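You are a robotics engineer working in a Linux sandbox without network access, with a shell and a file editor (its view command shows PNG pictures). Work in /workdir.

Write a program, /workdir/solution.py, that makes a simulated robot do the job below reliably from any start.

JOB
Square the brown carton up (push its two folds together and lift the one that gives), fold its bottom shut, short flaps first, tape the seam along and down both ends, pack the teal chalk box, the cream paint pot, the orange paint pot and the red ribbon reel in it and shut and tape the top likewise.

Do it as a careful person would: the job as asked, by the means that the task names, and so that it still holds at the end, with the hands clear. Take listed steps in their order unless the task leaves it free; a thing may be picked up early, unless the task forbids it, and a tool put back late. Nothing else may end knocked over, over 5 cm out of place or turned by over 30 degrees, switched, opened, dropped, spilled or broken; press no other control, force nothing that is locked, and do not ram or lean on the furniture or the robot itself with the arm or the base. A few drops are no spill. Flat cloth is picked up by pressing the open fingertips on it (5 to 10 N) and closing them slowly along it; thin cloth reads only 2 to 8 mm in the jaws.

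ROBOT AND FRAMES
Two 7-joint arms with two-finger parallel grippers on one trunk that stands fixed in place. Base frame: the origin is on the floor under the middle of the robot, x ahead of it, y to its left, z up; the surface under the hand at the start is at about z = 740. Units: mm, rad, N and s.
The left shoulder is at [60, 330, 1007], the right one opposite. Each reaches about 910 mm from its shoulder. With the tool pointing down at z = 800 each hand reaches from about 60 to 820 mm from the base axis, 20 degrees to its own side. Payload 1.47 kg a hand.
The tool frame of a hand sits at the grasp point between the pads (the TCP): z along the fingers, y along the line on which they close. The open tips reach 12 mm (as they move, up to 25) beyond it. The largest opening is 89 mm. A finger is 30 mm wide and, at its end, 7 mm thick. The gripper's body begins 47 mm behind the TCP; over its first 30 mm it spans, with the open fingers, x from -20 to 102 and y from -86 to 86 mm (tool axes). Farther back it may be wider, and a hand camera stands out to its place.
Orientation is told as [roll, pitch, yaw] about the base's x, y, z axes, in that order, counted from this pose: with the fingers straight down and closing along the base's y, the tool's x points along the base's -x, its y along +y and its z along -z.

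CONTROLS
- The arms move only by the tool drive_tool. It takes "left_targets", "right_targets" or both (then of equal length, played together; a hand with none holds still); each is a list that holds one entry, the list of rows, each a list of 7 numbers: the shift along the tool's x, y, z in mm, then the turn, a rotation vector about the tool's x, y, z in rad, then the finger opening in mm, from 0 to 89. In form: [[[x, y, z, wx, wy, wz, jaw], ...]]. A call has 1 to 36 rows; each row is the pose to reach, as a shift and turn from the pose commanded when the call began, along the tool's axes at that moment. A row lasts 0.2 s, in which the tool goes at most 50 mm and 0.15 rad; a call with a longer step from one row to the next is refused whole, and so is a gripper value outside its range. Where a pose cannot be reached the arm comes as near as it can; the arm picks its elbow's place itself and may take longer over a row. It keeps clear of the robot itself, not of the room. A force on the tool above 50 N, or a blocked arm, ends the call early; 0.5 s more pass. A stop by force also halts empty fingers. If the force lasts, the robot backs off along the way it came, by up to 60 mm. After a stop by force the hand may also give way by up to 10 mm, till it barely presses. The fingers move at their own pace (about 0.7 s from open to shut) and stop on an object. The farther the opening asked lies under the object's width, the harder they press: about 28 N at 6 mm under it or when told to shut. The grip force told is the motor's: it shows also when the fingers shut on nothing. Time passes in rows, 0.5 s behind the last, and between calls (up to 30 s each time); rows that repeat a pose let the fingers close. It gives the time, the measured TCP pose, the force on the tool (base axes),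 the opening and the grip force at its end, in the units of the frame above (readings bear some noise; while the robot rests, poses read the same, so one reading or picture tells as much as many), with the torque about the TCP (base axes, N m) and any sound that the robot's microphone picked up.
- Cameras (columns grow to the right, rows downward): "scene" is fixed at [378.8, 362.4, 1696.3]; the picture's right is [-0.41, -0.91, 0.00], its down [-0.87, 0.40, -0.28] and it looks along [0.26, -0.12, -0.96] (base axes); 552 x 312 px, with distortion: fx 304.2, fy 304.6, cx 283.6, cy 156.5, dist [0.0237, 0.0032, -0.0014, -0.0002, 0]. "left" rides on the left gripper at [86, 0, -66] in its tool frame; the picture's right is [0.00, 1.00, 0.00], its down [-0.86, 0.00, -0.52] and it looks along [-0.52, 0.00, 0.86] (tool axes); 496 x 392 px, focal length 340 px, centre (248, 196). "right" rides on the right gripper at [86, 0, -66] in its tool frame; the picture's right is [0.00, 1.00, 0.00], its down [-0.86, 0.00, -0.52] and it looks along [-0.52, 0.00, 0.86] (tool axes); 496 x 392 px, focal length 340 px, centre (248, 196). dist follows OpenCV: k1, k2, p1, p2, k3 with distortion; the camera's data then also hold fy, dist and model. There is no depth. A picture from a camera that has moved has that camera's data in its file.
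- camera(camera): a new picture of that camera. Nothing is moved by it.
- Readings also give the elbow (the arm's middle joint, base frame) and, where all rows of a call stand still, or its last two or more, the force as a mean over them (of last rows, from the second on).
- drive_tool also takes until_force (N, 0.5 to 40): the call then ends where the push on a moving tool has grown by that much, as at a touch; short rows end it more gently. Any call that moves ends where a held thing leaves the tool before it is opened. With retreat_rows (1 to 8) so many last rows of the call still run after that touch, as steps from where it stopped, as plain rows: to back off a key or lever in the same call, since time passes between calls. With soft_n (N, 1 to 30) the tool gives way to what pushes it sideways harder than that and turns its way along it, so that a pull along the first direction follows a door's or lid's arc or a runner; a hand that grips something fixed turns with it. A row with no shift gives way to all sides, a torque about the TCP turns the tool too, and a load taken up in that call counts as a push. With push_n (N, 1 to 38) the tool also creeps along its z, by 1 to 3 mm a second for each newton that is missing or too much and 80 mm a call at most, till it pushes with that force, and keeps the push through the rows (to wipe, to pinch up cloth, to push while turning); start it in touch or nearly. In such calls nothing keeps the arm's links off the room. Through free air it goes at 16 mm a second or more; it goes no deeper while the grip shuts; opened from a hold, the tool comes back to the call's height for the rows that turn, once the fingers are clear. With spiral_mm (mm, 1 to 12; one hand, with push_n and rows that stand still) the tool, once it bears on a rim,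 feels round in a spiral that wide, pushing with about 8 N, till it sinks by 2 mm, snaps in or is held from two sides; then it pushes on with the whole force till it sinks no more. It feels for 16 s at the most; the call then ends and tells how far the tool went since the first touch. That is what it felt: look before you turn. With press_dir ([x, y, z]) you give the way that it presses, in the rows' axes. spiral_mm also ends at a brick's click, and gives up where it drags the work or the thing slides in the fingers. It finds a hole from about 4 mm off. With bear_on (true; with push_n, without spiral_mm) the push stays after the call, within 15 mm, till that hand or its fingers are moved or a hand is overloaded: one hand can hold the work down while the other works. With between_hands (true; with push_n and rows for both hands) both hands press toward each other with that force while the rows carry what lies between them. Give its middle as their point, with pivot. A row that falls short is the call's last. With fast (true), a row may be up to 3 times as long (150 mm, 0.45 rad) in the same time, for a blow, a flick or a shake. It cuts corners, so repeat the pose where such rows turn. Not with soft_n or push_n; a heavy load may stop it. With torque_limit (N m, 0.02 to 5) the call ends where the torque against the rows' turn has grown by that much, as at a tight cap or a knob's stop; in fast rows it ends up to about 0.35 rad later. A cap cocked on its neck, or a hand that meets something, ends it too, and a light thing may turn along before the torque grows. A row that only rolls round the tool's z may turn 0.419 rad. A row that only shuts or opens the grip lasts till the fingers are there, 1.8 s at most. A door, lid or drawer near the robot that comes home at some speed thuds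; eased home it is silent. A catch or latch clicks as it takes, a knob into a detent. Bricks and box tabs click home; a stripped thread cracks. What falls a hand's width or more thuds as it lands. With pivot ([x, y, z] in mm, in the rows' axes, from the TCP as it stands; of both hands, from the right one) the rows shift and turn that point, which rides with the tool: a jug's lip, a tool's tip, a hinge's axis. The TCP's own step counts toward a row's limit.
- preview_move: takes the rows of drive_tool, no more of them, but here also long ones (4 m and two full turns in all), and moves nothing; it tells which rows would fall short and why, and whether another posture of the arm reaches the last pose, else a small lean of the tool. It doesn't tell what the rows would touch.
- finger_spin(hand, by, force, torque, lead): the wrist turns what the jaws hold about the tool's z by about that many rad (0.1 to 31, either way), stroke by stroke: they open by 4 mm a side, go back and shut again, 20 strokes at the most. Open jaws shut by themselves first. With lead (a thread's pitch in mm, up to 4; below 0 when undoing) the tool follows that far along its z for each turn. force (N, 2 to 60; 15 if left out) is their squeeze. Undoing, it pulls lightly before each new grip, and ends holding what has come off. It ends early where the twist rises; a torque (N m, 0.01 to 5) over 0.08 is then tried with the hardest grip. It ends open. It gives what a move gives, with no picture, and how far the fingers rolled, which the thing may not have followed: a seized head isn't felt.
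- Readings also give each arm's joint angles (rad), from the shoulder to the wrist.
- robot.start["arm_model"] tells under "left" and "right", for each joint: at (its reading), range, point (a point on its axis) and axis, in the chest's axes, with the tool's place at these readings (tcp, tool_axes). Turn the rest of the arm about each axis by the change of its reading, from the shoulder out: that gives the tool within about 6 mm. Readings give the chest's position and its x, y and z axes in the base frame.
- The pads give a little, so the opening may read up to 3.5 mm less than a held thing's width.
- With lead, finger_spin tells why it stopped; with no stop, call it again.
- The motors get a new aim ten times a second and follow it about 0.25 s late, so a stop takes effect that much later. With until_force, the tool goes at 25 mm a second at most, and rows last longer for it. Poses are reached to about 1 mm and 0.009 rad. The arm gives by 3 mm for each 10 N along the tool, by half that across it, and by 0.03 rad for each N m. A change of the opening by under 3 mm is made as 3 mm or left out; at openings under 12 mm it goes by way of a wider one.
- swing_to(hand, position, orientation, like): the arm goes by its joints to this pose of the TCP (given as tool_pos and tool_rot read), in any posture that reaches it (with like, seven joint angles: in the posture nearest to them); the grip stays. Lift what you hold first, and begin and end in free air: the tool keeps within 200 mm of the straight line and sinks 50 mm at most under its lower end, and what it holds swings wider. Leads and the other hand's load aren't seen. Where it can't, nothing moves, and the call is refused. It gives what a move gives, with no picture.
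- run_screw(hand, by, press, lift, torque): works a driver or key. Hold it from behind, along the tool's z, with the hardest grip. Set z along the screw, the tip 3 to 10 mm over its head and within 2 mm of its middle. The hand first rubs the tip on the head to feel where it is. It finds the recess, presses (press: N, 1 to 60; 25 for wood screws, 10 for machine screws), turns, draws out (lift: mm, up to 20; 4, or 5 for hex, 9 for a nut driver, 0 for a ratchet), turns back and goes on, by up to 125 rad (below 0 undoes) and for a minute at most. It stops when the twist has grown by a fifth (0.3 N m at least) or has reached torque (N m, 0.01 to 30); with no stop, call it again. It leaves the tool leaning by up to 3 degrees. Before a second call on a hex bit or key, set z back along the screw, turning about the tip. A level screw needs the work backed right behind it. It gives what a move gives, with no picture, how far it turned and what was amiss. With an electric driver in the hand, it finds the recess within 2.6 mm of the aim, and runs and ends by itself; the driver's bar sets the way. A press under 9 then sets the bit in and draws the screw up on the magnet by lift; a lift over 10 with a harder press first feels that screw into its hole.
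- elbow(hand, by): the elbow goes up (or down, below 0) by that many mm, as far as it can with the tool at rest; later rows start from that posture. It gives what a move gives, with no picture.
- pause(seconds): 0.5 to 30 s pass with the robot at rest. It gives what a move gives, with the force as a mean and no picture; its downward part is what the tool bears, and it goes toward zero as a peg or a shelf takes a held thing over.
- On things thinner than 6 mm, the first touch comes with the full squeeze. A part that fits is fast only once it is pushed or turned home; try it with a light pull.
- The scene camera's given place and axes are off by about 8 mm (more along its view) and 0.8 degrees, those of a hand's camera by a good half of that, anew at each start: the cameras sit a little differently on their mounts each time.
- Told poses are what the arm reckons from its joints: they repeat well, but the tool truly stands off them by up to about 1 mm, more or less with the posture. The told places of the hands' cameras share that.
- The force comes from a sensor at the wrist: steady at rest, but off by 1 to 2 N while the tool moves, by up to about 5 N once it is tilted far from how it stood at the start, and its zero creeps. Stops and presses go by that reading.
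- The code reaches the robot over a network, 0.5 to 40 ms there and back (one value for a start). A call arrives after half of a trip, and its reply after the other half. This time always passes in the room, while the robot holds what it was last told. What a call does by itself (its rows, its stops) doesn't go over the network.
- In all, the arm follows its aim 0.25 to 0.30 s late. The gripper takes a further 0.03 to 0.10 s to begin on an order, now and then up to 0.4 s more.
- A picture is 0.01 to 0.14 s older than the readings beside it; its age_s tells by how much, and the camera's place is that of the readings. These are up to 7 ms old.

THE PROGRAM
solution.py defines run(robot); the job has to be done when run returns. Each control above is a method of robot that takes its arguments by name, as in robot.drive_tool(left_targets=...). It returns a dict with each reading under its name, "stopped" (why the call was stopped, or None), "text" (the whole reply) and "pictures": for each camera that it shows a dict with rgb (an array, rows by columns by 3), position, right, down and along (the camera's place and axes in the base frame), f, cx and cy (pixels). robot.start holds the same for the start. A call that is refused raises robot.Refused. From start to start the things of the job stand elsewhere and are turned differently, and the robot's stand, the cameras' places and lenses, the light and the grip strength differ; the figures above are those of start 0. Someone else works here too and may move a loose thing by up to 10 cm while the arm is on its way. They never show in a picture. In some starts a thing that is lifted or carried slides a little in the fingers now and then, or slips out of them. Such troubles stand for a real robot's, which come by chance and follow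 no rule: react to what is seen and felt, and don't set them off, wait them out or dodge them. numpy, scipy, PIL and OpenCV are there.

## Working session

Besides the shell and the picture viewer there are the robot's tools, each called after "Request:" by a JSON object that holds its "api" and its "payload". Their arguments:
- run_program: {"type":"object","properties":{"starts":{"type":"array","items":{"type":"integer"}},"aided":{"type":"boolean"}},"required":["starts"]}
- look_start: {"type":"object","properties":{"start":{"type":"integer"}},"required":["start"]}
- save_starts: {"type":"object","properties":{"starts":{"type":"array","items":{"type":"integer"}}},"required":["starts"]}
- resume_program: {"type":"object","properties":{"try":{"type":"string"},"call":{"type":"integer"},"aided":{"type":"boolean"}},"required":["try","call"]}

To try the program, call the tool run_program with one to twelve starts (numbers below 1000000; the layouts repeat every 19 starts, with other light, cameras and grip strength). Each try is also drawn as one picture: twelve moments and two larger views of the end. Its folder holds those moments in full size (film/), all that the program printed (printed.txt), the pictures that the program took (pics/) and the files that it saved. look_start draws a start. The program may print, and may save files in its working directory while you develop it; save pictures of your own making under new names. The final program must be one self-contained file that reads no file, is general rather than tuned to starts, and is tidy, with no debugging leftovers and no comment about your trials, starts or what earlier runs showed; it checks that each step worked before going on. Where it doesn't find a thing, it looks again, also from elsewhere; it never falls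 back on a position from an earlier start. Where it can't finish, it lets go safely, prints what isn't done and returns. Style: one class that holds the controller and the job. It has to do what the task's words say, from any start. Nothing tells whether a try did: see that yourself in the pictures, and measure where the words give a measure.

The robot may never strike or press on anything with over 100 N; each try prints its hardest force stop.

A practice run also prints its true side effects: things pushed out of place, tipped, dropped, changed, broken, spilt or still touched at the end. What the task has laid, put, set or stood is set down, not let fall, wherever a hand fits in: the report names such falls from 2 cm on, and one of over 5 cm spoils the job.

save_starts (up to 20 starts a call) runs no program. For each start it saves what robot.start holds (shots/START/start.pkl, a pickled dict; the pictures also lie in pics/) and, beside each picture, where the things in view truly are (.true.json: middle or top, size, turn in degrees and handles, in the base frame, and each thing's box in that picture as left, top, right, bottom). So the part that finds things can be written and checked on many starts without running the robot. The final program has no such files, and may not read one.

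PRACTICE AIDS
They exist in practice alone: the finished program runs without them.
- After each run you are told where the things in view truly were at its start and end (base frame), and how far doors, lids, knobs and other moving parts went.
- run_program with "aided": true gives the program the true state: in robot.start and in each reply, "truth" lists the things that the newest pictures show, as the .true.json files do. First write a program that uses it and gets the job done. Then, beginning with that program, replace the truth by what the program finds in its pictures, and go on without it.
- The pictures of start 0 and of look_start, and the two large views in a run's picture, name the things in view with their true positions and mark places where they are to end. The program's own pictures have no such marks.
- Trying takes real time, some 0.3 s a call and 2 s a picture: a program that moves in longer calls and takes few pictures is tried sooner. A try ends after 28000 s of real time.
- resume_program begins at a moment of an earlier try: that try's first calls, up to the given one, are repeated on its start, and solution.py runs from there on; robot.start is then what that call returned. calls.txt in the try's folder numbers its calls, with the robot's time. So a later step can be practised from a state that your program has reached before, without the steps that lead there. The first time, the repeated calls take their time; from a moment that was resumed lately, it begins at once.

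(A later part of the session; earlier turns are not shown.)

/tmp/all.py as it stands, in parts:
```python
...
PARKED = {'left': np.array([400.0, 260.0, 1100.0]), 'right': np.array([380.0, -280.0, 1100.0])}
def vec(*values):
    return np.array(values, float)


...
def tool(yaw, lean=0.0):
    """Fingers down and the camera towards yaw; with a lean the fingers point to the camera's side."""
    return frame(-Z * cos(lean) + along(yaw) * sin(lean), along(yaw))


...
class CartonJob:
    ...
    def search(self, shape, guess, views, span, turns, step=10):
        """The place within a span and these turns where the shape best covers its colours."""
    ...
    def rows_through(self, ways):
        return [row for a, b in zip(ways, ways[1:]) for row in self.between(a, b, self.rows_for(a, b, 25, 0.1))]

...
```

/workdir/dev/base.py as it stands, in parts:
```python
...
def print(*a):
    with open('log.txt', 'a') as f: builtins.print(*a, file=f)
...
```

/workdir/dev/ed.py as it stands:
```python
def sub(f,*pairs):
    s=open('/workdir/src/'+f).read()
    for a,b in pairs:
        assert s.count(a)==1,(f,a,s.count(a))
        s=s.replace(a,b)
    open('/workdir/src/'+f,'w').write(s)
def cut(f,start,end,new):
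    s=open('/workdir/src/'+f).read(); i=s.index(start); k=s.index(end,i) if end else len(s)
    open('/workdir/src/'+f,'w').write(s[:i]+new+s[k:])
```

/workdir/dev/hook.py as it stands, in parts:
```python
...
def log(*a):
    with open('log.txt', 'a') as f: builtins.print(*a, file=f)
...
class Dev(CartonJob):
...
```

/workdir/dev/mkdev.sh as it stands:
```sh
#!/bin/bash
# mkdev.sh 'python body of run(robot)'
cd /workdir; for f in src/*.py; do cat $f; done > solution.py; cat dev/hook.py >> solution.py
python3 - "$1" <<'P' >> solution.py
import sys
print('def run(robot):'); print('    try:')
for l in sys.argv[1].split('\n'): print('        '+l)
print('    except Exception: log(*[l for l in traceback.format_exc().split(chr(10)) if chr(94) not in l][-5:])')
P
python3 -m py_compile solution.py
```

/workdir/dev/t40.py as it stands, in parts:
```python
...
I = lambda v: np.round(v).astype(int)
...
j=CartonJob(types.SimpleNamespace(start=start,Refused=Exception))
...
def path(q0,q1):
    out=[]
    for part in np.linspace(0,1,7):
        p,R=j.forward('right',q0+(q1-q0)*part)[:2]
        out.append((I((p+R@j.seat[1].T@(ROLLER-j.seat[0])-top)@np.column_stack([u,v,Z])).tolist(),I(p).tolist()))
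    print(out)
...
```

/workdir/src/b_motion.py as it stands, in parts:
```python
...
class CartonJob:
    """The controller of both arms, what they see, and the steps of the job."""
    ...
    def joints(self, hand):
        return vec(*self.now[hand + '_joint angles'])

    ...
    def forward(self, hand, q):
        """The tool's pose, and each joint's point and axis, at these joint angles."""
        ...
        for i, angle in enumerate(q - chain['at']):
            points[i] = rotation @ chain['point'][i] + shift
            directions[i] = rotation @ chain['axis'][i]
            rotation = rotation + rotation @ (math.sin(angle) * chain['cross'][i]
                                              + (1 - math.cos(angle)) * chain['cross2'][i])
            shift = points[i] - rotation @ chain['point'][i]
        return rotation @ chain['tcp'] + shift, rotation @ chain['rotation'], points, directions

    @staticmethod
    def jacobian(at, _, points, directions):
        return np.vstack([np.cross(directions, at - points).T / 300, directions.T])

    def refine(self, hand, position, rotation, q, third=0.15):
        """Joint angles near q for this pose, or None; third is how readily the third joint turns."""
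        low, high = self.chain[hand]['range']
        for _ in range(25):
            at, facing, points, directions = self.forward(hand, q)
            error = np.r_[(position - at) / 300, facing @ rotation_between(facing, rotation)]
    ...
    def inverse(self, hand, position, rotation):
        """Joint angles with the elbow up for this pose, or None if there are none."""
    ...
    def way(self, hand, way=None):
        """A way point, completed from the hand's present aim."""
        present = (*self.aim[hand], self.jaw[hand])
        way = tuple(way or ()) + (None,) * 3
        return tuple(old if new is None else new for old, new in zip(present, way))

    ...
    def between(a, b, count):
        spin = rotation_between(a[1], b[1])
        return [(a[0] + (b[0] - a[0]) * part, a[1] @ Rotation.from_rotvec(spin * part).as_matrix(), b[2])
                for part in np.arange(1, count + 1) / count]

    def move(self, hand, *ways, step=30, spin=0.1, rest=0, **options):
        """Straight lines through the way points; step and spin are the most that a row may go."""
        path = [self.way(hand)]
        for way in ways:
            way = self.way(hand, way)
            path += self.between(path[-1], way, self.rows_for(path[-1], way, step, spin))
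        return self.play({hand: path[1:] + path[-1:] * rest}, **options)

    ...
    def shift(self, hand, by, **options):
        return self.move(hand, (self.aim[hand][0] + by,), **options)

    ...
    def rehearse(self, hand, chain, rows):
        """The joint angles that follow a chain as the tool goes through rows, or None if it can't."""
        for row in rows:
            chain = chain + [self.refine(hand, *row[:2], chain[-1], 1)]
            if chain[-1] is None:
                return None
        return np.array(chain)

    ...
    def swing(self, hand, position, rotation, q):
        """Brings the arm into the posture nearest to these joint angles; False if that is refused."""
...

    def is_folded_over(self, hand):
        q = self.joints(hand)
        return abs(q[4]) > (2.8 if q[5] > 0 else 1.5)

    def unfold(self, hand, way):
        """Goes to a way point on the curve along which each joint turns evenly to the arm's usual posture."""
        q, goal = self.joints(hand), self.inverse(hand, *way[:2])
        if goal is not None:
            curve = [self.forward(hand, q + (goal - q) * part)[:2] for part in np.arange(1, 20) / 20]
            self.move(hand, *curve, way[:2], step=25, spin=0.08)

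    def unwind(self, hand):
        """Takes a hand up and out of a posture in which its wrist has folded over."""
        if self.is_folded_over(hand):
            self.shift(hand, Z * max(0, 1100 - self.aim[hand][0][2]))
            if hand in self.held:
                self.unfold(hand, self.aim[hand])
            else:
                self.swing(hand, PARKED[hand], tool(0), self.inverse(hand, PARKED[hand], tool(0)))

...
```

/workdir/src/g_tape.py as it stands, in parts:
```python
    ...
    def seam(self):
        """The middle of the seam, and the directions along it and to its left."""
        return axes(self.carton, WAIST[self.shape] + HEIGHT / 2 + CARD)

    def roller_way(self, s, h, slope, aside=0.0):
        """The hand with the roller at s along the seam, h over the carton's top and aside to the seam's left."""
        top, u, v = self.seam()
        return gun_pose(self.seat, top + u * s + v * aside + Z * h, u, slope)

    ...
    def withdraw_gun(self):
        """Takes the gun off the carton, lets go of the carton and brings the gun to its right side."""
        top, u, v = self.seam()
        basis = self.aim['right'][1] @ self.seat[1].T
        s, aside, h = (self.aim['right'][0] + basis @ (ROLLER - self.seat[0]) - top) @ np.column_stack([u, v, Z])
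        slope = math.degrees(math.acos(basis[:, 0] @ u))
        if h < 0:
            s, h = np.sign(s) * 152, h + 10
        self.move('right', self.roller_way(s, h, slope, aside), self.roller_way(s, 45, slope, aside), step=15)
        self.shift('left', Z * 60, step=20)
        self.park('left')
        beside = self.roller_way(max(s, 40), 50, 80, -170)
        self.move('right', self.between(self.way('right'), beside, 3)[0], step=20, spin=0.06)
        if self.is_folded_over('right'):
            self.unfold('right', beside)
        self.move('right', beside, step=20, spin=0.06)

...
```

Request:
{"api": "resume_program", "payload": {"try": "092_start102", "call": 460, "aided": true}}

```text
start 102: the program ran to its end; ended at 1113 s after 13 calls; force stops 0; side effects: tape gun is still touched; picture: runs/097_start102/film.png
truly, at the start (base frame, mm): brown carton middle [597.0, 123.0, 742.0], turned -65.0 degrees; teal chalk box middle [709.0, 372.0, 752.0], turned 17.0 degrees; brown carton inside top [558.0, 106.0, 818.0], turned -65.0 degrees; cream paint pot middle [572.0, 372.0, 767.0], turned 65.0 degrees; orange paint pot middle [621.0, 454.0, 767.0], turned 97.0 degrees; red ribbon reel middle [763.0, 468.0, 755.0], turned -59.0 degrees; brown carton back bottom flap middle [581.0, -49.0, 751.0], turned to 0.0 degrees (shut 90.0, open 0.0); brown carton front bottom flap middle [518.0, 87.0, 742.0], turned to 0.0 degrees (shut 90.0, open 0.0); brown carton left bottom flap middle [507.0, 121.0, 748.0], turned to 0.0 degrees (shut 90.0, open 0.0); brown carton back wall middle [659.0, -13.0, 751.0], turned to 178.0 degrees (shut 90.0, open 0.0); brown carton left wall middle [582.0, 155.0, 748.0], turned to 2.0 degrees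 (shut 90.0, open 0.0); brown carton back top flap middle [738.0, 23.0, 751.0], turned to 0.0 degrees (shut 90.0, open 0.0); brown carton front top flap middle [675.0, 159.0, 742.0], turned to 0.0 degrees (shut 90.0, open 0.0); brown carton left top flap middle [657.0, 190.0, 748.0], turned to 0.0 degrees (shut 90.0, open 0.0); red tape gun middle [712.0, -234.0, 769.0], turned 5.0 degrees
truly, at the end (base frame, mm): brown carton middle [535.0, -3.0, 790.0], turned 170.0 degrees; red tape gun middle [624.0, -164.0, 1020.0], turned -33.0 degrees; brown carton front top flap middle [542.0, 35.0, 838.0], turned to 90.2 degrees (shut 90.0, open 0.0); brown carton left top flap middle [621.0, 60.0, 834.0], turned to 90.0 degrees (shut 90.0, open 0.0); brown carton right top flap middle [476.0, 86.0, 834.0], turned to 90.0 degrees (shut 90.0, open 0.0); brown carton back top flap middle [555.0, 111.0, 838.0], turned to 90.3 degrees (shut 90.0, open 0.0); brown carton back wall middle [562.0, 149.0, 790.0], turned to 90.1 degrees (shut 90.0, open 0.0)
truly, parts that move: brown carton back bottom flap turns from 90 (shut) to 0 (open) degrees: 0 at the start, 0 to 0 on the way, 0 at the end; brown carton front bottom flap turns from 90 (shut) to 0 (open) degrees: 0 at the start, 0 to 0 on the way, 0 at the end; brown carton left bottom flap turns from 90 (shut) to 0 (open) degrees: 0 at the start, 0 to 0 on the way, 0 at the end; brown carton back wall turns from 90 (shut) to 0 (open) degrees: 178 at the start, 90.1 to 178 on the way, 90.1 at the end; brown carton left wall turns from 90 (shut) to 0 (open) degrees: 2 at the start, 2 to 2 on the way, 2 at the end; brown carton back top flap turns from 90 (shut) to 0 (open) degrees: 0 at the start, 0 to 90.3 on the way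, 90.3 at the end; brown carton front top flap turns from 90 (shut) to 0 (open) degrees: 0 at the start, 0 to 90.2 on the way, 90.2 at the end; brown carton left top flap turns from 90 (shut) to 0 (open) degrees: 0 at the start, 0 to 90 on the way, 90 at the end
```

```bash
cd /workdir && cut -c1-150 runs/097*/log.txt
```

```text
[17 -3 -7 21 26 -4 -2]
  0 [ 440   41 1106] [16 -2 -6 20 25 -3 -1] [  92 -359 1302]
  4 [ 483   34 1139] [15 -2 -7 20 24 -2 -1] [  91 -358 1302]
  8 [ 539   20 1190] [ 19  -4 -11  19  22  -1  -1] [ 132 -389 1290]
  12 [ 562    3 1199] [ 24  -8 -12  17  20  -5  -3] [ 239 -440 1218]
  16 [ 569  -31 1162] [ 25 -10 -12  15  21  -9  -5] [ 287 -427 1174]
  20 [ 566  -61 1130] [ 26 -11 -12  14  22 -11  -6] [ 296 -421 1165]
  24 [ 559 -101 1094] [ 26 -11 -12  13  22 -12  -5] [ 299 -422 1159]
#433 measure_seat [-56.9 -17.   -4.8] 43.9 1.00 true 44.0 [-55.1 -17.3  -3.3] [ 26 -11 -12  13  22 -12  -5]
  #436 UNWIND right [ 26 -11 -12  13  22 -12  -5] [ 26 -11 -12  13  22 -13  -5]
  #437 SHORT put_gun_back<run right row 11 (row 11: joint 1, 6 at its end (1 is at the shoulder); short by 8.0 mm and 0.07 rad)
#437 put_gun_back RAISED Unfinished("the tape gun can't be brought back to its place") 1.00 0.00 C[535  -3 790] y170 t90 bT=90 fT=90 lT=90 rT=90
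                "the tape gun can't be brought back to its place")   File "solution.py", line 682, in ensure     raise Unfinished(trouble) <run_path>.
```

```bash
cd /workdir && python3 - <<'P'
import glob,re
rows=[]
for f in sorted(glob.glob('runs/0[789]*/log.txt')):
    ms=car=None
    for l in open(f):
        if 'find_carton' in l and 'RAISED' not in l and l.startswith('#'):
            m=re.search(r'find_carton (\w+) \[([^\]]*)\]',l); car=(m.group(1)[:3],[round(float(x)) for x in m.group(2).split()[:3]])
        if 'measure_seat' in l and l.startswith('#'): ms=re.findall(r'\[[^\]]*\]',l)[-1]
        if 'lay_tape' in l and 'q1=' in l and car:
            q1=float(re.search(r'q1=([\d.]+)',l).group(1)); Q=re.findall(r'\[[^\]]*\]',l)
            rows.append((car[0],q1,car[1],ms,Q[0] if Q else '',Q[-1] if Q else '',f[5:16]))
for k in ('upr','sta'):
    r=sorted([x for x in rows if x[0]==k],key=lambda x:-x[1]); print(k,len(r),[x[1] for x in r])
    for x in r[:12]+r[12::5]: print(*x[1:])
P
```

```text
upr 24 [1.6, 0.9, 0.9, 0.9, 0.8, 0.8, 0.8, 0.7, 0.7, 0.7, 0.7, 0.7, 0.7, 0.7, 0.7, 0.6, 0.6, 0.6, 0.6, 0.6, 0.5, 0.5, 0.4, 0.3]
1.6 [514, 44, -14] [ 3  3 -2 18 10 10 14] [14 -2 -2 25 13 -4 13] [14  1  1 26 10 -8 18] 090_start53
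0.9 [440, 61, -15] [ 6  1 -4 21 10  8 14]   072_start33
0.9 [511, 46, -15] [ 0  3  1 18  9  9 14]   085_start38
0.9 [469, 60, -14] [ 6  2 -4 19 10  9 14] [ 3 -4  9 26  3 -1 24] [ 0 -9 16 27  5 -2 28] 090_start50
0.8 [471, 61, -15] [ 3  2 -1 20 10  9 14]   072_start31
0.8 [438, 93, -14] [ 5  1 -2 20 10  8 14]   085_start39
0.8 [454, 44, -15] [ 5  1 -3 20 10  9 14]   085_start40
0.7 [512, 47, -15] [ 3  3 -2 18 10  9 14]   072_start19
0.7 [486, 62, -15] [ 3  2 -1 19 10  9 14]   085_start41
0.7 [512, 43, -14] [ 3  3 -2 18 10 10 14]   085_start43
0.7 [495, 74, -14] [ 2  3  0 18  9  9 14]   085_start44
0.7 [441, 62, -15] [ 4  1 -1 21 10  8 14] [ 7 -2  2 24  8  1 19] [  0 -10  16  27   7  -1  27] 090_start51
0.7 [485, 58, -14] [ 3  2 -1 19 10  9 14] [ 3 -4  9 26  7 -2 21] [-2 -7 17 27  7 -4 25] 090_start54
0.6 [500, 47, -15] [ 1  2  1 18  9  9 14]   085_start42
0.4 [508, 43, -14] [ 0  3  1 18  9  9 14]   085_start46
sta 26 [1.0, 0.9, 0.9, 0.9, 0.8, 0.8, 0.8, 0.7, 0.7, 0.7, 0.6, 0.6, 0.6, 0.6, 0.6, 0.6, 0.6, 0.6, 0.6, 0.5, 0.5, 0.5, 0.5, 0.4, 0.4, 0.3]
1.0 [486, 62, -13] [ 6  2 -5 17  9 11 15]   085_start41
0.9 [441, 60, -14] [ 6  0 -4 20  9 10 15]   072_start33
0.9 [440, 119, -11] [ 5  1 -2 19  9  9 16]   072_start37
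0.9 [439, 77, -13] [ 6  0 -4 19  9 10 16] [ 4 -7  9 26  2  1 27] [ 1 -9 14 26  5  0 27] 090_start52
0.8 [443, 91, -13] [ 5  1 -2 19  9  9 16]   085_start39
0.8 [484, 60, -14] [ 4  2 -3 18  9 10 15] [ 4 -6  8 26  1  1 27] [ 1 -8 13 27  3 -1 27] 090_start54
0.8 [436, 122, -11] [ 5  1 -2 18  9  9 16] [ 8 -2  1 22  3  3 23] [ 1 -9 14 25  5  1 27] 090_start56
0.7 [508, 49, -13] [ 4  3 -2 17  9 11 15]   072_start19
0.7 [512, 46, -13] [ 3  3 -2 17  9 11 15]   072_start36
0.7 [468, 60, -14] [ 3  1 -2 18  9 10 16] [ 7 -2  1 22  5  4 21] [ 1 -9 13 27  4  0 27] 090_start50
0.6 [437, 62, -14] [ 3  0 -1 20  9  9 15]   072_start21
0.6 [454, 46, -14] [ 3  1 -2 19  9 10 15]   085_start40
0.6 [501, 46, -13] [ 2  2 -1 17  9 11 15]   085_start42
0.6 [515, 45, -13] [ 2  3 -1 16  9 11 15] [ 3 -6  8 26  4  0 23] [ 1 -7 13 27  4 -2 25] 090_start53
0.5 [511, 46, -13] [ 2  3  0 16  8 11 16] [ 3 -6  8 26  5  0 23] [ 1 -6 12 27  5 -2 24] 090_start55
```

```bash
cd /workdir && python3 - <<'P'
import sys; sys.path.insert(0,'dev')
from ed import *
cut('b_motion.py','    def unfold','    def unwind','''    def unfold(self, hand, way):
        """Swings to a way point in short stages that turn each joint evenly to the arm's usual posture."""
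        q, goal = self.joints(hand), self.inverse(hand, *way[:2])
        if goal is not None:
            stages = np.linspace(q, goal, 2 + int(np.abs(goal - q).max() / 0.4))[1:]
            all(self.swing(hand, *self.forward(hand, stage)[:2], stage) for stage in stages)

''')
P
dev/mkdev.sh "j=resumed(robot,'094_start102',424); j.sync(); j.jaw['left']=89; j.carton[:2]=(548.5,72.5); j.places['tape gun']=j.gun_home=vec(712,-234,5)
beside = j.roller_way(40, 50, 80, -170); j.verbose=('swing',)
j.move('right', j.between(j.way('right'), beside, 3)[0], step=20, spin=0.06); log(I(j.joints('right')*10), j.now['clock'])
j.unfold('right', beside); log(I(j.joints('right')*10), j.now['clock'])
j.measure_seat(); j.put_gun_back(); j.fetch_gun(); j.is_taped()"
```

```text
(no output)
```

Request:
{"api": "resume_program", "payload": {"try": "092_start102", "call": 460, "aided": true}}

```text
start 102: the program ran to its end; ended at 1130 s after 23 calls; force stops 0; side effects: none; picture: runs/098_start102/film.png
truly, at the start (base frame, mm): brown carton middle [597.0, 123.0, 742.0], turned -65.0 degrees; teal chalk box middle [709.0, 372.0, 752.0], turned 17.0 degrees; brown carton inside top [558.0, 106.0, 818.0], turned -65.0 degrees; cream paint pot middle [572.0, 372.0, 767.0], turned 65.0 degrees; orange paint pot middle [621.0, 454.0, 767.0], turned 97.0 degrees; red ribbon reel middle [763.0, 468.0, 755.0], turned -59.0 degrees; brown carton back bottom flap middle [581.0, -49.0, 751.0], turned to 0.0 degrees (shut 90.0, open 0.0); brown carton front bottom flap middle [518.0, 87.0, 742.0], turned to 0.0 degrees (shut 90.0, open 0.0); brown carton left bottom flap middle [507.0, 121.0, 748.0], turned to 0.0 degrees (shut 90.0, open 0.0); brown carton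 back wall middle [659.0, -13.0, 751.0], turned to 178.0 degrees (shut 90.0, open 0.0); brown carton left wall middle [582.0, 155.0, 748.0], turned to 2.0 degrees (shut 90.0, open 0.0); brown carton back top flap middle [738.0, 23.0, 751.0], turned to 0.0 degrees (shut 90.0, open 0.0); brown carton front top flap middle [675.0, 159.0, 742.0], turned to 0.0 degrees (shut 90.0, open 0.0); brown carton left top flap middle [657.0, 190.0, 748.0], turned to 0.0 degrees (shut 90.0, open 0.0); red tape gun middle [712.0, -234.0, 769.0], turned 5.0 degrees
truly, at the end (base frame, mm): brown carton middle [535.0, -3.0, 790.0], turned 170.0 degrees; brown carton left top flap middle [621.0, 60.0, 834.0], turned to 90.0 degrees (shut 90.0, open 0.0); brown carton left wall middle [659.0, 54.0, 790.0], turned to 89.9 degrees (shut 90.0, open 0.0); brown carton right top flap middle [476.0, 86.0, 834.0], turned to 90.0 degrees (shut 90.0, open 0.0); brown carton front top flap middle [542.0, 35.0, 838.0], turned to 90.2 degrees (shut 90.0, open 0.0); red tape gun middle [712.0, -234.0, 769.0], turned 5.0 degrees; brown carton right wall middle [439.0, 93.0, 790.0], turned to 89.9 degrees (shut 90.0, open 0.0); brown carton back top flap middle [555.0, 111.0, 838.0], turned to 90.3 degrees (shut 90.0, open 0.0); brown carton back wall middle [562.0, 149.0, 790.0], turned to 90.1 degrees (shut 90.0, open 0.0); carton leaflet middle [985.0, 92.0, 873.0], turned -89.0 degrees; orange pumpkin pick middle [700.0, -458.0, 782.0], turned -121.0 degrees; yellow taper candle middle [772.0, -458.0, 807.0], turned -90.0 degrees; red rose pick middle [625.0, -457.0, 777.0], turned -27.0 degrees
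truly, parts that move: brown carton back bottom flap turns from 90 (shut) to 0 (open) degrees: 0 at the start, 0 to 0 on the way, 0 at the end; brown carton front bottom flap turns from 90 (shut) to 0 (open) degrees: 0 at the start, 0 to 0 on the way, 0 at the end; brown carton left bottom flap turns from 90 (shut) to 0 (open) degrees: 0 at the start, 0 to 0 on the way, 0 at the end; brown carton back wall turns from 90 (shut) to 0 (open) degrees: 178 at the start, 90.1 to 178 on the way, 90.1 at the end; brown carton left wall turns from 90 (shut) to 0 (open) degrees: 2 at the start, 2 to 89.9 on the way, 89.9 at the end; brown carton back top flap turns from 90 (shut) to 0 (open) degrees: 0 at the start, 0 to 90.3 on the way, 90.3 at the end; brown carton front top flap turns from 90 (shut) to 0 (open) degrees: 0 at the start, 0 to 90.2 on the way, 90.2 at the end; brown carton left top flap turns from 90 (shut) to 0 (open) degrees: 0 at the start, 0 to 90 on the way, 90 at the end
```

```bash
cd /workdir && cut -c1-130 runs/098*/log.txt
```

```text
[17 -3 -7 21 26 -4 -2] 1085.0
  #426 swing<unfold  l[ 399  261 1100] F[ 0.2  0.1 -0.3] w89 r[ 482   33 1139] F[-0.4 -0.8 -5.3] w22  C[535  -3 790] y170 t90 bT=9
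  #427 swing<unfold  l[ 399  260 1100] F[0.2 0.  0.1] w89 r[ 538   18 1190] F[-0.1 -1.1 -5.5] w22  C[535  -3 790] y170 t90 bT=90 f
  #428 swing<unfold  l[ 399  260 1100] F[ 0.3 -0.1 -0.2] w89 r[ 562    2 1199] F[ 0.  -1.1 -5.4] w22  C[535  -3 790] y170 t90 bT=9
  #429 swing<unfold  l[ 399  260 1100] F[0.3 0.1 0. ] w89 r[ 567  -32 1162] F[ 0.5 -1.2 -4.8] w22  C[535  -3 790] y170 t90 bT=90 f
  #430 swing<unfold  l[ 399  260 1100] F[0.1 0.  0.1] w89 r[ 557 -101 1095] F[ 0.7 -0.8 -4.5] w22  C[535  -3 790] y170 t90 bT=90 f
[ 2 -1  0 20  8  9 15] 1092.0
#431 measure_seat [-57.2 -17.   -5.5] 44.1 1.00 true 44.1 [-55.8 -17.2  -3.6] [ 2 -1  0 20  8  9 15]
#437 put_gun_back (array([ 712, -234,  769]), 5.0, 0)
#439 find tape gun [ 713.4 -235.1    5. ] tap[ 1 -1  0] 0 (array([ 712, -234,  769]), 5.0, 0)
#441 find tape gun [ 713.6 -235.2    4.9] tap[ 2 -1  0] 0 (array([ 712, -234,  769]), 5.0, 0)
#441 fetch_gun 0 (array([ 712, -234,  769]), 5.0, 0) C[535  -3 790] y170 
#444 find_carton upright_carton [548.9  71.2 -10.5  90.   90.   92.4] [0.59, 0.44, 0.59, 0.44] C[535  -3 790] y170 t90 bT=90 fT=90
#447 is_taped [1.0, 1.0, 1.0]
```

```bash
cd /workdir && dev/mkdev.sh "j=resumed(robot,'094_start102',424); j.sync(); j.jaw['left']=89; j.carton[:2]=(548.5,72.5); j.places['tape gun']=j.gun_home=vec(712,-234,5)
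beside = j.roller_way(40, 50, 80, -170); j.verbose=('swing',)
j.move('right', beside, step=20, spin=0.06); log(I(j.joints('right')*10), j.now['clock'])
j.measure_seat(); j.put_gun_back(); j.fetch_gun(); j.is_taped()"
```

```text
(no output)
```

Request:
{"api": "resume_program", "payload": {"try": "092_start102", "call": 460, "aided": true}}

```text
start 102: the program ran to its end; ended at 1096 s after 7 calls; force stops 0; side effects: tape gun is still touched; picture: runs/099_start102/film.png
truly, at the start (base frame, mm): brown carton middle [597.0, 123.0, 742.0], turned -65.0 degrees; teal chalk box middle [709.0, 372.0, 752.0], turned 17.0 degrees; brown carton inside top [558.0, 106.0, 818.0], turned -65.0 degrees; cream paint pot middle [572.0, 372.0, 767.0], turned 65.0 degrees; orange paint pot middle [621.0, 454.0, 767.0], turned 97.0 degrees; red ribbon reel middle [763.0, 468.0, 755.0], turned -59.0 degrees; brown carton back bottom flap middle [581.0, -49.0, 751.0], turned to 0.0 degrees (shut 90.0, open 0.0); brown carton front bottom flap middle [518.0, 87.0, 742.0], turned to 0.0 degrees (shut 90.0, open 0.0); brown carton left bottom flap middle [507.0, 121.0, 748.0], turned to 0.0 degrees (shut 90.0, open 0.0); brown carton back wall middle [659.0, -13.0, 751.0], turned to 178.0 degrees (shut 90.0, open 0.0); brown carton left wall middle [582.0, 155.0, 748.0], turned to 2.0 degrees (shut 90.0, open 0.0); brown carton back top flap middle [738.0, 23.0, 751.0], turned to 0.0 degrees (shut 90.0, open 0.0); brown carton front top flap middle [675.0, 159.0, 742.0], turned to 0.0 degrees (shut 90.0, open 0.0); brown carton left top flap middle [657.0, 190.0, 748.0], turned to 0.0 degrees (shut 90.0, open 0.0); red tape gun middle [712.0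, -234.0, 769.0], turned 5.0 degrees
truly, at the end (base frame, mm): brown carton middle [535.0, -3.0, 790.0], turned 170.0 degrees; red tape gun middle [690.0, -280.0, 1180.0], turned -30.0 degrees; brown carton right top flap middle [476.0, 86.0, 834.0], turned to 90.0 degrees (shut 90.0, open 0.0); brown carton back top flap middle [555.0, 111.0, 838.0], turned to 90.3 degrees (shut 90.0, open 0.0); brown carton right wall middle [439.0, 93.0, 790.0], turned to 89.9 degrees (shut 90.0, open 0.0); brown carton back wall middle [562.0, 149.0, 790.0], turned to 90.1 degrees (shut 90.0, open 0.0); brown carton front top flap middle [542.0, 35.0, 838.0], turned to 90.2 degrees (shut 90.0, open 0.0); brown carton left top flap middle [621.0, 60.0, 834.0], turned to 90.0 degrees (shut 90.0, open 0.0)
truly, parts that move: brown carton back bottom flap turns from 90 (shut) to 0 (open) degrees: 0 at the start, 0 to 0 on the way, 0 at the end; brown carton front bottom flap turns from 90 (shut) to 0 (open) degrees: 0 at the start, 0 to 0 on the way, 0 at the end; brown carton left bottom flap turns from 90 (shut) to 0 (open) degrees: 0 at the start, 0 to 0 on the way, 0 at the end; brown carton back wall turns from 90 (shut) to 0 (open) degrees: 178 at the start, 90.1 to 178 on the way, 90.1 at the end; brown carton left wall turns from 90 (shut) to 0 (open) degrees: 2 at the start, 2 to 2 on the way, 2 at the end; brown carton back top flap turns from 90 (shut) to 0 (open) degrees: 0 at the start, 0 to 90.3 on the way, 90.3 at the end; brown carton front top flap turns from 90 (shut) to 0 (open) degrees: 0 at the start, 0 to 90.2 on the way, 90.2 at the end; brown carton left top flap turns from 90 (shut) to 0 (open) degrees: 0 at the start, 0 to 90 on the way, 90 at the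 end
```

```bash
cd /workdir && cut -c1-130 runs/099*/log.txt
```

```text
[ 25  -9 -15  13  25 -11  -7] 1087.2
#426 measure_seat [-57.  -17.   -4.6] 44.1 1.00 true 43.2 [-55.7 -17.4  -3.4] [ 25  -9 -15  13  25 -11  -7]
  #428 swing<unfold  l[ 399  260 1100] F[ 0.4 -0.4  0.2] w89 r[ 639 -201 1235] F[-0.8 -1.  -4.9] w22  C[535  -3 790] y170 t90 bT=9
  #429 swing<unfold  l[ 399  260 1100] F[ 0.5 -0.3 -0.2] w89 r[ 636 -260 1389] F[-1.7 -0.4 -6.2] w22  C[535  -3 790] y170 t90 bT=9
  #429 REFUSED right [ 18  -6 -10  15  20  -4   0] [14 -5 -7 16 17 -1  4] it found no way there; nothing moved
  #429 UNWIND right [ 25  -9 -15  13  25 -11  -7] [ 18  -6 -10  15  20  -4   0]
  #430 SHORT put_gun_back<run right row 20 (row 20: the arm is stretched; short by 6.0 mm and 0.052 rad)
#430 put_gun_back RAISED Unfinished("the tape gun can't be brought back to its place") 1.00 0.00 C[535  -3 790] y170 t90 bT=90 fT=
                "the tape gun can't be brought back to its place")   File "solution.py", line 682, in ensure     raise Unfinished(
```

```bash
cd /workdir && python3 - <<'P'
import sys; sys.path.insert(0,'dev')
from ed import *
sub('b_motion.py',('''            stages = np.linspace(q, goal, 2 + int(np.abs(goal - q).max() / 0.4))[1:]
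            all(self.swing(hand, *self.forward(hand, stage)[:2], stage) for stage in stages)
''','''            for stage in np.linspace(q, goal, 2 + int(np.abs(goal - q).max() / 0.4))[1:]:
                self.swing(hand, *self.forward(hand, stage)[:2], stage)
'''))
P
dev/mkdev.sh "j=resumed(robot,'094_start102',424); j.sync(); j.jaw['left']=89; j.carton[:2]=(548.5,72.5); j.places['tape gun']=j.gun_home=vec(712,-234,5)
beside = j.roller_way(40, 50, 80, -170); j.verbose=('swing',)
j.move('right', beside, step=20, spin=0.06); log(I(j.joints('right')*10), j.now['clock'])
j.measure_seat(); j.attempt(j.tape)"
```

```text
(no output)
```

Request:
{"api": "resume_program", "payload": {"try": "092_start102", "call": 460, "aided": true}}

```text
start 102: the program ran to its end; ended at 1216 s after 59 calls; force stops 0; side effects: none; picture: runs/100_start102/film.png
truly, at the start (base frame, mm): brown carton middle [597.0, 123.0, 742.0], turned -65.0 degrees; teal chalk box middle [709.0, 372.0, 752.0], turned 17.0 degrees; brown carton inside top [558.0, 106.0, 818.0], turned -65.0 degrees; cream paint pot middle [572.0, 372.0, 767.0], turned 65.0 degrees; orange paint pot middle [621.0, 454.0, 767.0], turned 97.0 degrees; red ribbon reel middle [763.0, 468.0, 755.0], turned -59.0 degrees; brown carton back bottom flap middle [581.0, -49.0, 751.0], turned to 0.0 degrees (shut 90.0, open 0.0); brown carton front bottom flap middle [518.0, 87.0, 742.0], turned to 0.0 degrees (shut 90.0, open 0.0); brown carton left bottom flap middle [507.0, 121.0, 748.0], turned to 0.0 degrees (shut 90.0, open 0.0); brown carton back wall middle [659.0, -13.0, 751.0], turned to 178.0 degrees (shut 90.0, open 0.0); brown carton left wall middle [582.0, 155.0, 748.0],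 turned to 2.0 degrees (shut 90.0, open 0.0); brown carton back top flap middle [738.0, 23.0, 751.0], turned to 0.0 degrees (shut 90.0, open 0.0); brown carton front top flap middle [675.0, 159.0, 742.0], turned to 0.0 degrees (shut 90.0, open 0.0); brown carton left top flap middle [657.0, 190.0, 748.0], turned to 0.0 degrees (shut 90.0, open 0.0); red tape gun middle [712.0, -234.0, 769.0], turned 5.0 degrees
truly, at the end (base frame, mm): brown carton middle [535.0, -3.0, 790.0], turned 170.0 degrees; brown carton left top flap middle [621.0, 60.0, 834.0], turned to 90.0 degrees (shut 90.0, open 0.0); brown carton left wall middle [659.0, 54.0, 790.0], turned to 89.9 degrees (shut 90.0, open 0.0); brown carton right top flap middle [476.0, 86.0, 834.0], turned to 90.0 degrees (shut 90.0, open 0.0); brown carton front top flap middle [542.0, 35.0, 838.0], turned to 90.2 degrees (shut 90.0, open 0.0); red tape gun middle [711.0, -235.0, 769.0], turned 6.0 degrees; brown carton right wall middle [439.0, 93.0, 790.0], turned to 89.9 degrees (shut 90.0, open 0.0); brown carton back top flap middle [555.0, 111.0, 838.0], turned to 90.3 degrees (shut 90.0, open 0.0); brown carton back wall middle [562.0, 149.0, 790.0], turned to 90.1 degrees (shut 90.0, open 0.0); carton leaflet middle [985.0, 92.0, 873.0], turned -89.0 degrees; orange pumpkin pick middle [699.0, -460.0, 782.0], turned 95.0 degrees; red rose pick middle [625.0, -457.0, 777.0], turned -27.0 degrees; yellow taper candle middle [779.0, -465.0, 808.0], turned -76.0 degrees
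truly, parts that move: brown carton back bottom flap turns from 90 (shut) to 0 (open) degrees: 0 at the start, 0 to 0 on the way, 0 at the end; brown carton front bottom flap turns from 90 (shut) to 0 (open) degrees: 0 at the start, 0 to 0 on the way, 0 at the end; brown carton left bottom flap turns from 90 (shut) to 0 (open) degrees: 0 at the start, 0 to 0 on the way, 0 at the end; brown carton back wall turns from 90 (shut) to 0 (open) degrees: 178 at the start, 90.1 to 178 on the way, 90.1 at the end; brown carton left wall turns from 90 (shut) to 0 (open) degrees: 2 at the start, 2 to 89.9 on the way, 89.9 at the end; brown carton back top flap turns from 90 (shut) to 0 (open) degrees: 0 at the start, 0 to 90.3 on the way, 90.3 at the end; brown carton front top flap turns from 90 (shut) to 0 (open) degrees: 0 at the start, 0 to 90.2 on the way, 90.2 at the end; brown carton left top flap turns from 90 (shut) to 0 (open) degrees: 0 at the start, 0 to 90 on the way, 90 at the end
```

```bash
cd /workdir && cut -c1-130 runs/100*/log.txt
```

```text
[ 26  -9 -15  13  25 -11  -7] 1087.2
#426 measure_seat [-57.1 -17.   -5. ] 44.0 1.00 true 43.5 [-55.5 -17.7  -3.7] [ 26  -9 -15  13  25 -11  -7]
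  #429 swing<unfold  l[ 401  260 1100] F[ 0.3 -0.4  0.1] w89 r[ 637 -201 1239] F[-1.1 -1.  -5.5] w22  C[535  -3 790] y170 t90 bT=9
  #430 swing<unfold  l[ 400  259 1100] F[ 0.3 -0.3 -0.3] w89 r[ 633 -260 1394] F[-1.3  0.8 -6.1] w22  C[535  -3 790] y170 t90 bT=9
  #430 REFUSED right [ 18  -6 -10  15  19  -5   1] [14 -5 -7 16 17 -1  4] it found no way there; nothing moved
  #430 REFUSED right [ 18  -6 -10  15  19  -5   1] [10 -4 -5 18 14  2  8] it found no way there; nothing moved
  #430 REFUSED right [ 18  -6 -10  15  19  -5   1] [ 6 -2 -2 19 11  6 11] it found no way there; nothing moved
  #430 REFUSED right [ 18  -6 -10  15  19  -5   1] [ 2 -1  0 20  8  9 15] it found no way there; nothing moved
  #430 UNWIND right [ 25  -9 -15  13  25 -11  -7] [ 18  -6 -10  15  19  -5   1]
  #431 SHORT overhead<find right row 25 (row 25: joint 1 at its end (1 is at the shoulder); short by 14.0 mm and 0.105 rad)
  #431 overhead<fin  l[ 400  260 1100] F[ 0.3 -0.4  0.1] w89 r[ 662 -235 1092] F[-1.1  0.9  0. ] w88 thud C[535  -3 790] y170 t90 
#432 find tape gun [ 746.8 -273.7  165.1] tap[0 0 0] 0 (array([ 747, -274,  769]), 165.0, 0)
  #434 swing<unfold  l[ 400  259 1100] F[ 0.4 -0.6 -0.2] w89 r[ 714 -382 1246] F[-2.4  0.8 -0.8] w88  C[535  -3 790] y170 t90 bT=9
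  #435 swing<unfold  l[ 400  259 1100] F[0.3 0.  0. ] w89 r[ 676 -496 1437] F[-3.2  1.5 -1.6] w88  C[535  -3 790] y170 t90 bT=90 f
  #436 swing<unfold  l[ 401  259 1100] F[ 0.4  0.2 -0.1] w89 r[ 573 -508 1622] F[-3.3  2.7 -2.2] w88  C[535  -3 790] y170 t90 bT=9
  #437 swing<unfold  l[ 400  260 1100] F[ 0.4 -0.2  0.1] w89 r[ 482 -400 1732] F[-2.   1.9 -2.3] w88  C[535  -3 790] y170 t90 bT=9
  #438 swing<unfold  l[ 400  260 1100] F[ 0.7 -0.2  0.1] w89 r[ 476 -230 1717] F[-1.6  0.7 -2.7] w88  C[535  -3 790] y170 t90 bT=9
  #439 swing<unfold  l[ 400  260 1100] F[ 0.4 -0.3 -0.1] w89 r[ 560 -113 1572] F[-1.  -0.4 -2.2] w88  C[535  -3 790] y170 t90 bT=9
  #440 swing<unfold  l[ 400  260 1100] F[ 0.3 -0.5 -0.2] w89 r[ 652 -119 1340] F[-1.5 -0.6 -0.9] w88  C[535  -3 790] y170 t90 bT=9
  #441 swing<unfold  l[ 400  260 1100] F[ 0.1 -0.4 -0.3] w89 r[ 662 -236 1100] F[-1.6 -0.7 -0.7] w88  C[535  -3 790] y170 t90 bT=9
  #441 UNWIND right [ 30 -10 -16   6  17 -16 -25] [ 2  1  0 18 -1  8  3]
#443 find tape gun [ 746.7 -273.9  165.1] tap[0 0 0] 0 (array([ 747, -274,  769]), 165.0, 0)
#449 drag_gun 0 (array([ 509, -180,  771]), 65.0, 1) C[535  -3 790] y170 
#453 find tape gun [ 510.2 -180.2   65.2] tap[1 0 0] 0 (array([ 509, -180,  769]), 65.0, 0)
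#455 find tape gun [ 510.3 -180.3   65.2] tap[1 0 0] 0 (array([ 509, -180,  769]), 65.0, 0)
  #456 swing<set_el  l[ 401  260 1100] F[ 0.3 -0.1 -0.1] w89 r[ 464 -181 1042] F[-0.6  0.5  0.3] w89  C[535  -3 790] y170 t90 bT=9
  #457 swing<set_el  l[ 400  260 1100] F[ 0.5 -0.1 -0.1] w89 r[ 463 -180 1042] F[-0.8  0.4  0. ] w89  C[535  -3 790] y170 t90 bT=9
#463 drag_gun 0 (array([ 712, -233,  774]), 5.0, 2) C[535  -3 790] y170 
  #466 swing<set_el  l[ 400  260 1100] F[ 0.5 -0.2 -0.2] w89 r[ 594 -262  861] F[0.5 1.  0.6] w56  C[535  -3 790] y170 t90 bT=90 f
#468 find tape gun [ 712.4 -236.2    5.9] tap[ 1 -1  0] 0 (array([ 711, -235,  769]), 6.0, 0)
#470 find tape gun [ 712.7 -236.5    5.9] tap[ 2 -2  0] 0 (array([ 711, -235,  769]), 6.0, 0)
#470 fetch_gun 0 (array([ 711, -235,  769]), 6.0, 0) C[535  -3 790] y170 
#473 find_carton upright_carton [548.9  71.9 -10.1  89.7  90.  105.3] [0.44, 0.42, 0.41, 0.44, 0.63, 0.44, 0.42, 0.41, 0.44, 0.63]
#473 shut OK
#476 find_carton upright_carton [549.   71.6 -10.3  89.9  90.   93. ] [0.63, 0.44, 0.63, 0.44] C[535  -3 790] y170 t90 bT=90 fT=90
#479 is_taped [1.0, 1.0, 1.0]
#479 tape OK
```

```bash
cd /workdir && python3 - <<'P'
import sys; sys.path.insert(0,'dev')
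from ed import *
cut('b_motion.py','    def unwind','    @staticmethod\n    def ensure','''    def unwind(self, hand):
        """Takes an empty hand up and out of a posture in which its wrist has folded over."""
        if hand not in self.held and self.is_folded_over(hand):
            self.shift(hand, Z * max(0, 1100 - self.aim[hand][0][2]))
            self.swing(hand, PARKED[hand], tool(0), self.inverse(hand, PARKED[hand], tool(0)))

''')
P
cat > dev/t41.py <<'P'
exec(open('/workdir/dev/t40.py').read().split('way=j.roller_way')[0])
def tilt(q): return round(math.degrees(math.acos(-j.forward('right',q)[1][2,2])))
print('ok',tilt(vec(1.8,-.6,-1,1.5,2,-.4,0)),'refused',tilt(vec(1.4,-.5,-.7,1.6,1.7,-.1,.4)))
for car,qe in (((548.5,72.5,-10.2),(1.4,.1,.1,2.6,1,-.8,1.8)),((514,44,-14),(1.4,.1,.1,2.6,1,-.8,1.8)),((514,44,-14),(-.3,-.4,1.7,2.7,.9,-.5,2.2)),((470,60,-14),(0,-.9,1.6,2.7,.5,-.2,2.8))):
    j.carton[:3]=car; top,u,v=j.seam()
    we=j.roller_way(-122,-42,50); q=j.refine('right',*we[:2],vec(*qe),1)
    w0=j.roller_way(-152,45,50); q=j.rehearse('right',[q],j.rows_through([we,j.roller_way(-152,-32,50),w0]))[-1]
    way=j.roller_way(40,50,80,-170); qn=j.inverse('right',*way[:2]); print(car,I(q*10))
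    for n in (3,4,6):
        w=j.between(w0,way,n)[0]; c=j.rehearse('right',[q],j.rows_through([w0,w]))[-1]
        st=np.linspace(c,qn,12); P=np.array([j.forward('right',s)[0] for s in st])
        print(' ',n,I(c*10),'tilt',max(map(tilt,st)),'ymax',I(P[:,1].max()),'zmax',I(P[:,2].max()),'end',I(j.rehearse('right',[c],j.rows_through([w,way]))[-1]*10))
P
python3 dev/t41.py
```

```text
ok 92 refused 107
(548.5, 72.5, -10.2) [14 -1  1 22 18 -6  8]
  3 [17 -2 -7 20 27 -4 -3] tilt 77 ymax 45 zmax 1201 end [ 25  -8 -16  13  27 -11  -8]
  4 [15 -2 -4 21 25 -4  0] tilt 73 ymax 63 zmax 1181 end [ 25  -8 -16  13  27 -11  -8]
  6 [14 -2 -1 22 22 -4  3] tilt 69 ymax 89 zmax 1159 end [ 25  -8 -16  13  27 -11  -8]
(514, 44, -14) [14 -1  1 22 19 -7  9]
  3 [15 -3 -3 22 24 -5  2] tilt 72 ymax 28 zmax 1181 end [ 22  -8 -13  16  26 -10  -6]
  4 [14 -3 -2 22 22 -5  4] tilt 69 ymax 52 zmax 1163 end [ 22  -8 -13  16  26 -10  -6]
  6 [14 -2  0 23 21 -6  6] tilt 67 ymax 77 zmax 1148 end [ 22  -8 -13  16  26 -10  -6]
(514, 44, -14) [ 1 -9 11 26 10  2 21]
  3 [ 2 -7  7 26 10  3 17] tilt 51 ymax 27 zmax 1100 end [ 0 -3  1 22  9  9 15]
  4 [ 2 -7  8 26 10  3 18] tilt 52 ymax 47 zmax 1103 end [ 0 -3  1 22  9  9 15]
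  6 [ 2 -8  9 26 10  2 19] tilt 53 ymax 66 zmax 1107 end [ 0 -3  1 22  9  9 15]
(470, 60, -14) [ 3 -8 11 26  4  2 26]
  3 [ 6 -7  5 27  5  2 23] tilt 51 ymax 43 zmax 1093 end [ 7 -5 -3 24  6  7 17]
  4 [ 5 -7  7 27  5  2 24] tilt 52 ymax 63 zmax 1093 end [ 7 -5 -3 24  6  7 17]
  6 [ 4 -7  8 27  5  2 24] tilt 53 ymax 82 zmax 1093 end [ 7 -5 -3 24  6  7 17]
```

```bash
cd /workdir && python3 - <<'P'
import sys; sys.path.insert(0,'dev')
from ed import *
cut('b_motion.py','    def is_folded_over','    @staticmethod\n    def ensure','''    def unfold(self, hand, way):
        """Swings to a way point in short stages, so that a wrist that is bent backwards passes the straight."""
        q, goal = self.joints(hand), self.inverse(hand, *way[:2])
        if q[5] < 0 and goal is not None:
            for stage in np.linspace(q, goal, 2 + int(np.abs(goal - q).max() / 0.4))[1:]:
                self.swing(hand, *self.forward(hand, stage)[:2], stage)

    def unwind(self, hand):
        """Takes an empty hand up and out of a posture in which its wrist has folded over."""
        q = self.joints(hand)
        if hand not in self.held and abs(q[4]) > (2.8 if q[5] > 0 else 1.5):
            self.shift(hand, Z * max(0, 1100 - self.aim[hand][0][2]))
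            self.swing(hand, PARKED[hand], tool(0), self.inverse(hand, PARKED[hand], tool(0)))

''')
sub('g_tape.py',('''        self.move('right', self.between(self.way('right'), beside, 3)[0], step=20, spin=0.06)
        if self.is_folded_over('right'):
            self.unfold('right', beside)
''','''        self.move('right', self.between(self.way('right'), beside, 4)[0], step=20, spin=0.06)
        self.unfold('right', beside)
'''))
P
diff -r src keep/src_v092; cat >> dev/hook.py <<'P'
def _unfold(s, hand, way):
    q = s.joints(hand); n = s.n; CartonJob.unfold(s, hand, way); log('#%d unfold' % s.n, s.n - n, I(q * 10), I(s.joints(hand) * 10))
Dev.unfold = _unfold
P
ls runs/090_start53/s_3[89]*.pkl; grep -n "lay_tape\|measure_seat" runs/090_start53/log.txt | cut -c1-60
```

```text
diff -r src/b_motion.py keep/src_v092/b_motion.py
380,386d379
<     def unfold(self, hand, way):
<         """Swings to a way point in short stages, so that a wrist that is bent backwards passes the straight."""
<         q, goal = self.joints(hand), self.inverse(hand, *way[:2])
<         if q[5] < 0 and goal is not None:
<             for stage in np.linspace(q, goal, 2 + int(np.abs(goal - q).max() / 0.4))[1:]:
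<                 self.swing(hand, *self.forward(hand, stage)[:2], stage)
< 
diff -r src/g_tape.py keep/src_v092/g_tape.py
63,65c63,64
<         self.ensure(self.fly(990, 0.6, right=raised(tipping[-1], 25))
<                     and self.move('right', *tipping[::-1], (lifted[0] - Z * 8, lifted[1]), step=6, spin=0.05),
<                     "the tape gun can't be brought back to its place")
---
>         self.fly(990, 0.6, right=raised(tipping[-1], 25))
>         self.move('right', *tipping[::-1], (lifted[0] - Z * 8, lifted[1]), step=6, spin=0.05)
267,270c266
<         beside = self.roller_way(max(s, 40), 50, 80, -170)
<         self.move('right', self.between(self.way('right'), beside, 4)[0], step=20, spin=0.06)
<         self.unfold('right', beside)
<         self.move('right', beside, step=20, spin=0.06)
---
>         self.move('right', self.roller_way(max(s, 40), 50, 80, -170), step=20, spin=0.06)
runs/090_start53/s_395.pkl
30:#163 measure_seat [-56.2 -17.   -4.6] 44.2 1.00 true 43.4
31:  #194 lay_tape<tap  l[558  81 937] F[-0.4  0.7 12.9] w0 
32:#194 lay_tape ..r r r ..r r .rr rr r r .........r ..r r .
33:#199 measure_seat [-57.  -17.   -4.6] 43.8 1.00 true 43.2
77:#365 measure_seat [-56.9 -17.   -4.5] 42.8 1.00 true 43.1
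78:  #395 lay_tape<tap  l[557  81 863] F[-0.9  0.5 11.5] w0 
79:#395 lay_tape ..r r ...r r .rr rr r r .......r ..r r ...s
80:#400 measure_seat [-57.  -17.   -4.9] 42.5 1.00 true 42.4
```

```bash
cd /workdir && dev/mkdev.sh "j=resumed(robot,'090_start53',395); j.withdraw_gun(); j.measure_seat(); j.put_gun_back(); j.fetch_gun(); j.is_taped()"
```

```text
(no output)
```

Request:
{"api": "resume_program", "payload": {"try": "090_start53", "call": 395, "aided": true}}

```text
start 53: the program ran to its end; ended at 995 s after 26 calls; force stops 0; side effects: none; picture: runs/101_start53/film.png
truly, at the start (base frame, mm): teal chalk box middle [396.0, 341.0, 752.0], turned 107.0 degrees; brown carton inside top [517.0, 187.0, 818.0], turned -110.0 degrees; cream paint pot middle [457.0, 469.0, 767.0], turned 103.0 degrees; orange paint pot middle [552.0, 428.0, 767.0], turned 108.0 degrees; red ribbon reel middle [724.0, 413.0, 755.0], turned -141.0 degrees; brown carton back bottom flap middle [425.0, 61.0, 751.0], turned to 0.0 degrees (shut 90.0, open 0.0); brown carton back wall middle [506.0, 32.0, 751.0], turned to 178.0 degrees (shut 90.0, open 0.0); brown carton front bottom flap middle [476.0, 202.0, 742.0], turned to 0.0 degrees (shut 90.0, open 0.0); brown carton left bottom flap middle [491.0, 234.0, 748.0], turned to 0.0 degrees (shut 90.0, open 0.0); brown carton back top flap middle [587.0, 3.0, 751.0], turned to 0.0 degrees (shut 90.0, open 0.0); brown carton left wall middle [569.0, 206.0, 748.0], turned to 2.0 degrees (shut 90.0, open 0.0); brown carton front top flap middle [638.0, 144.0, 742.0], turned to 0.0 degrees (shut 90.0, open 0.0); brown carton left top flap middle [646.0, 178.0, 748.0], turned to 0.0 degrees (shut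 90.0, open 0.0)
truly, at the end (base frame, mm): brown carton middle [499.0, -31.0, 790.0], turned 166.0 degrees; brown carton left top flap middle [589.0, 25.0, 834.0], turned to 90.0 degrees (shut 90.0, open 0.0); red tape gun middle [600.0, -236.0, 769.0], turned 5.0 degrees; brown carton left wall middle [626.0, 16.0, 790.0], turned to 89.9 degrees (shut 90.0, open 0.0); brown carton right top flap middle [446.0, 61.0, 834.0], turned to 90.0 degrees (shut 90.0, open 0.0); brown carton front top flap middle [508.0, 6.0, 838.0], turned to 90.2 degrees (shut 90.0, open 0.0); brown carton right wall middle [409.0, 70.0, 790.0], turned to 89.9 degrees (shut 90.0, open 0.0); brown carton back top flap middle [527.0, 81.0, 838.0], turned to 90.3 degrees (shut 90.0, open 0.0); brown carton back wall middle [536.0, 118.0, 790.0], turned to 90.1 degrees (shut 90.0, open 0.0); carton leaflet middle [849.0, 90.0, 873.0], turned -91.0 degrees; yellow taper candle middle [622.0, -458.0, 807.0], turned -90.0 degrees; orange pumpkin pick middle [550.0, -458.0, 782.0], turned -121.0 degrees; red rose pick middle [475.0, -457.0, 777.0], turned -27.0 degrees; little chalk sign middle [621.0, -530.0, 782.0], turned -90.0 degrees; green hydrangea pick middle [550.0, -530.0, 783.0], turned 67.0 degrees
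truly, parts that move: brown carton back bottom flap turns from 90 (shut) to 0 (open) degrees: 0 at the start, 0 to 90.3 on the way, 90 at the end; brown carton back wall turns from 90 (shut) to 0 (open) degrees: 178 at the start, 45 to 178 on the way, 90.1 at the end; brown carton front bottom flap turns from 90 (shut) to 0 (open) degrees: 0 at the start, -1.5 to 90.3 on the way, 90 at the end; brown carton left bottom flap turns from 90 (shut) to 0 (open) degrees: 0 at the start, 0 to 91.9 on the way, 89.7 at the end; brown carton back top flap turns from 90 (shut) to 0 (open) degrees: 0 at the start, 0 to 90.3 on the way, 90.3 at the end; brown carton left wall turns from 90 (shut) to 0 (open) degrees: 2 at the start, 2 to 135 on the way, 89.9 at the end; brown carton front top flap turns from 90 (shut) to 0 (open) degrees: 0 at the start, -2.1 to 90.3 on the way, 90.2 at the end; brown carton left top flap turns from 90 (shut) to 0 (open) degrees: 0 at the start, 0 to 90.8 on the way, 90 at the end
```

```bash
cd /workdir && cut -c1-130 runs/101*/log.txt
```

```text
#403 unfold 4 [15 -3 -2 23 20 -4  6] [ 2 -3  0 22  9  9 14]
#405 measure_seat [-57.1 -17.   -4.2] 42.3 0.99 true 42.8 [-55.  -17.1  -5. ] [ 2 -3  0 22  9  9 14]
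#411 put_gun_back (array([ 600, -236,  769]), 5.0, 0)
#413 find tape gun [ 601.5 -237.7    5.1] tap[ 1 -2  0] 0 (array([ 600, -236,  769]), 5.0, 0)
#415 find tape gun [ 601.3 -237.5    5.1] tap[ 1 -2  0] 0 (array([ 600, -236,  769]), 5.0, 0)
#415 fetch_gun 0 (array([ 600, -236,  769]), 5.0, 0) C[499 -31 790] y166 
#418 find_carton upright_carton [517.9  42.7 -14.8  90.1  90.   93. ] [0.67, 0.48, 0.67, 0.48] C[499 -31 790] y166 t90 bB=90 bT=90
#421 is_taped [1.0, 1.0, 1.0]
```

```bash
cd /workdir && rm -rf keep/src_v102 && cp -r src keep/src_v102 && dev/mkdev.sh "j=Dev(robot); j.work()"
```

```text
(no output)
```

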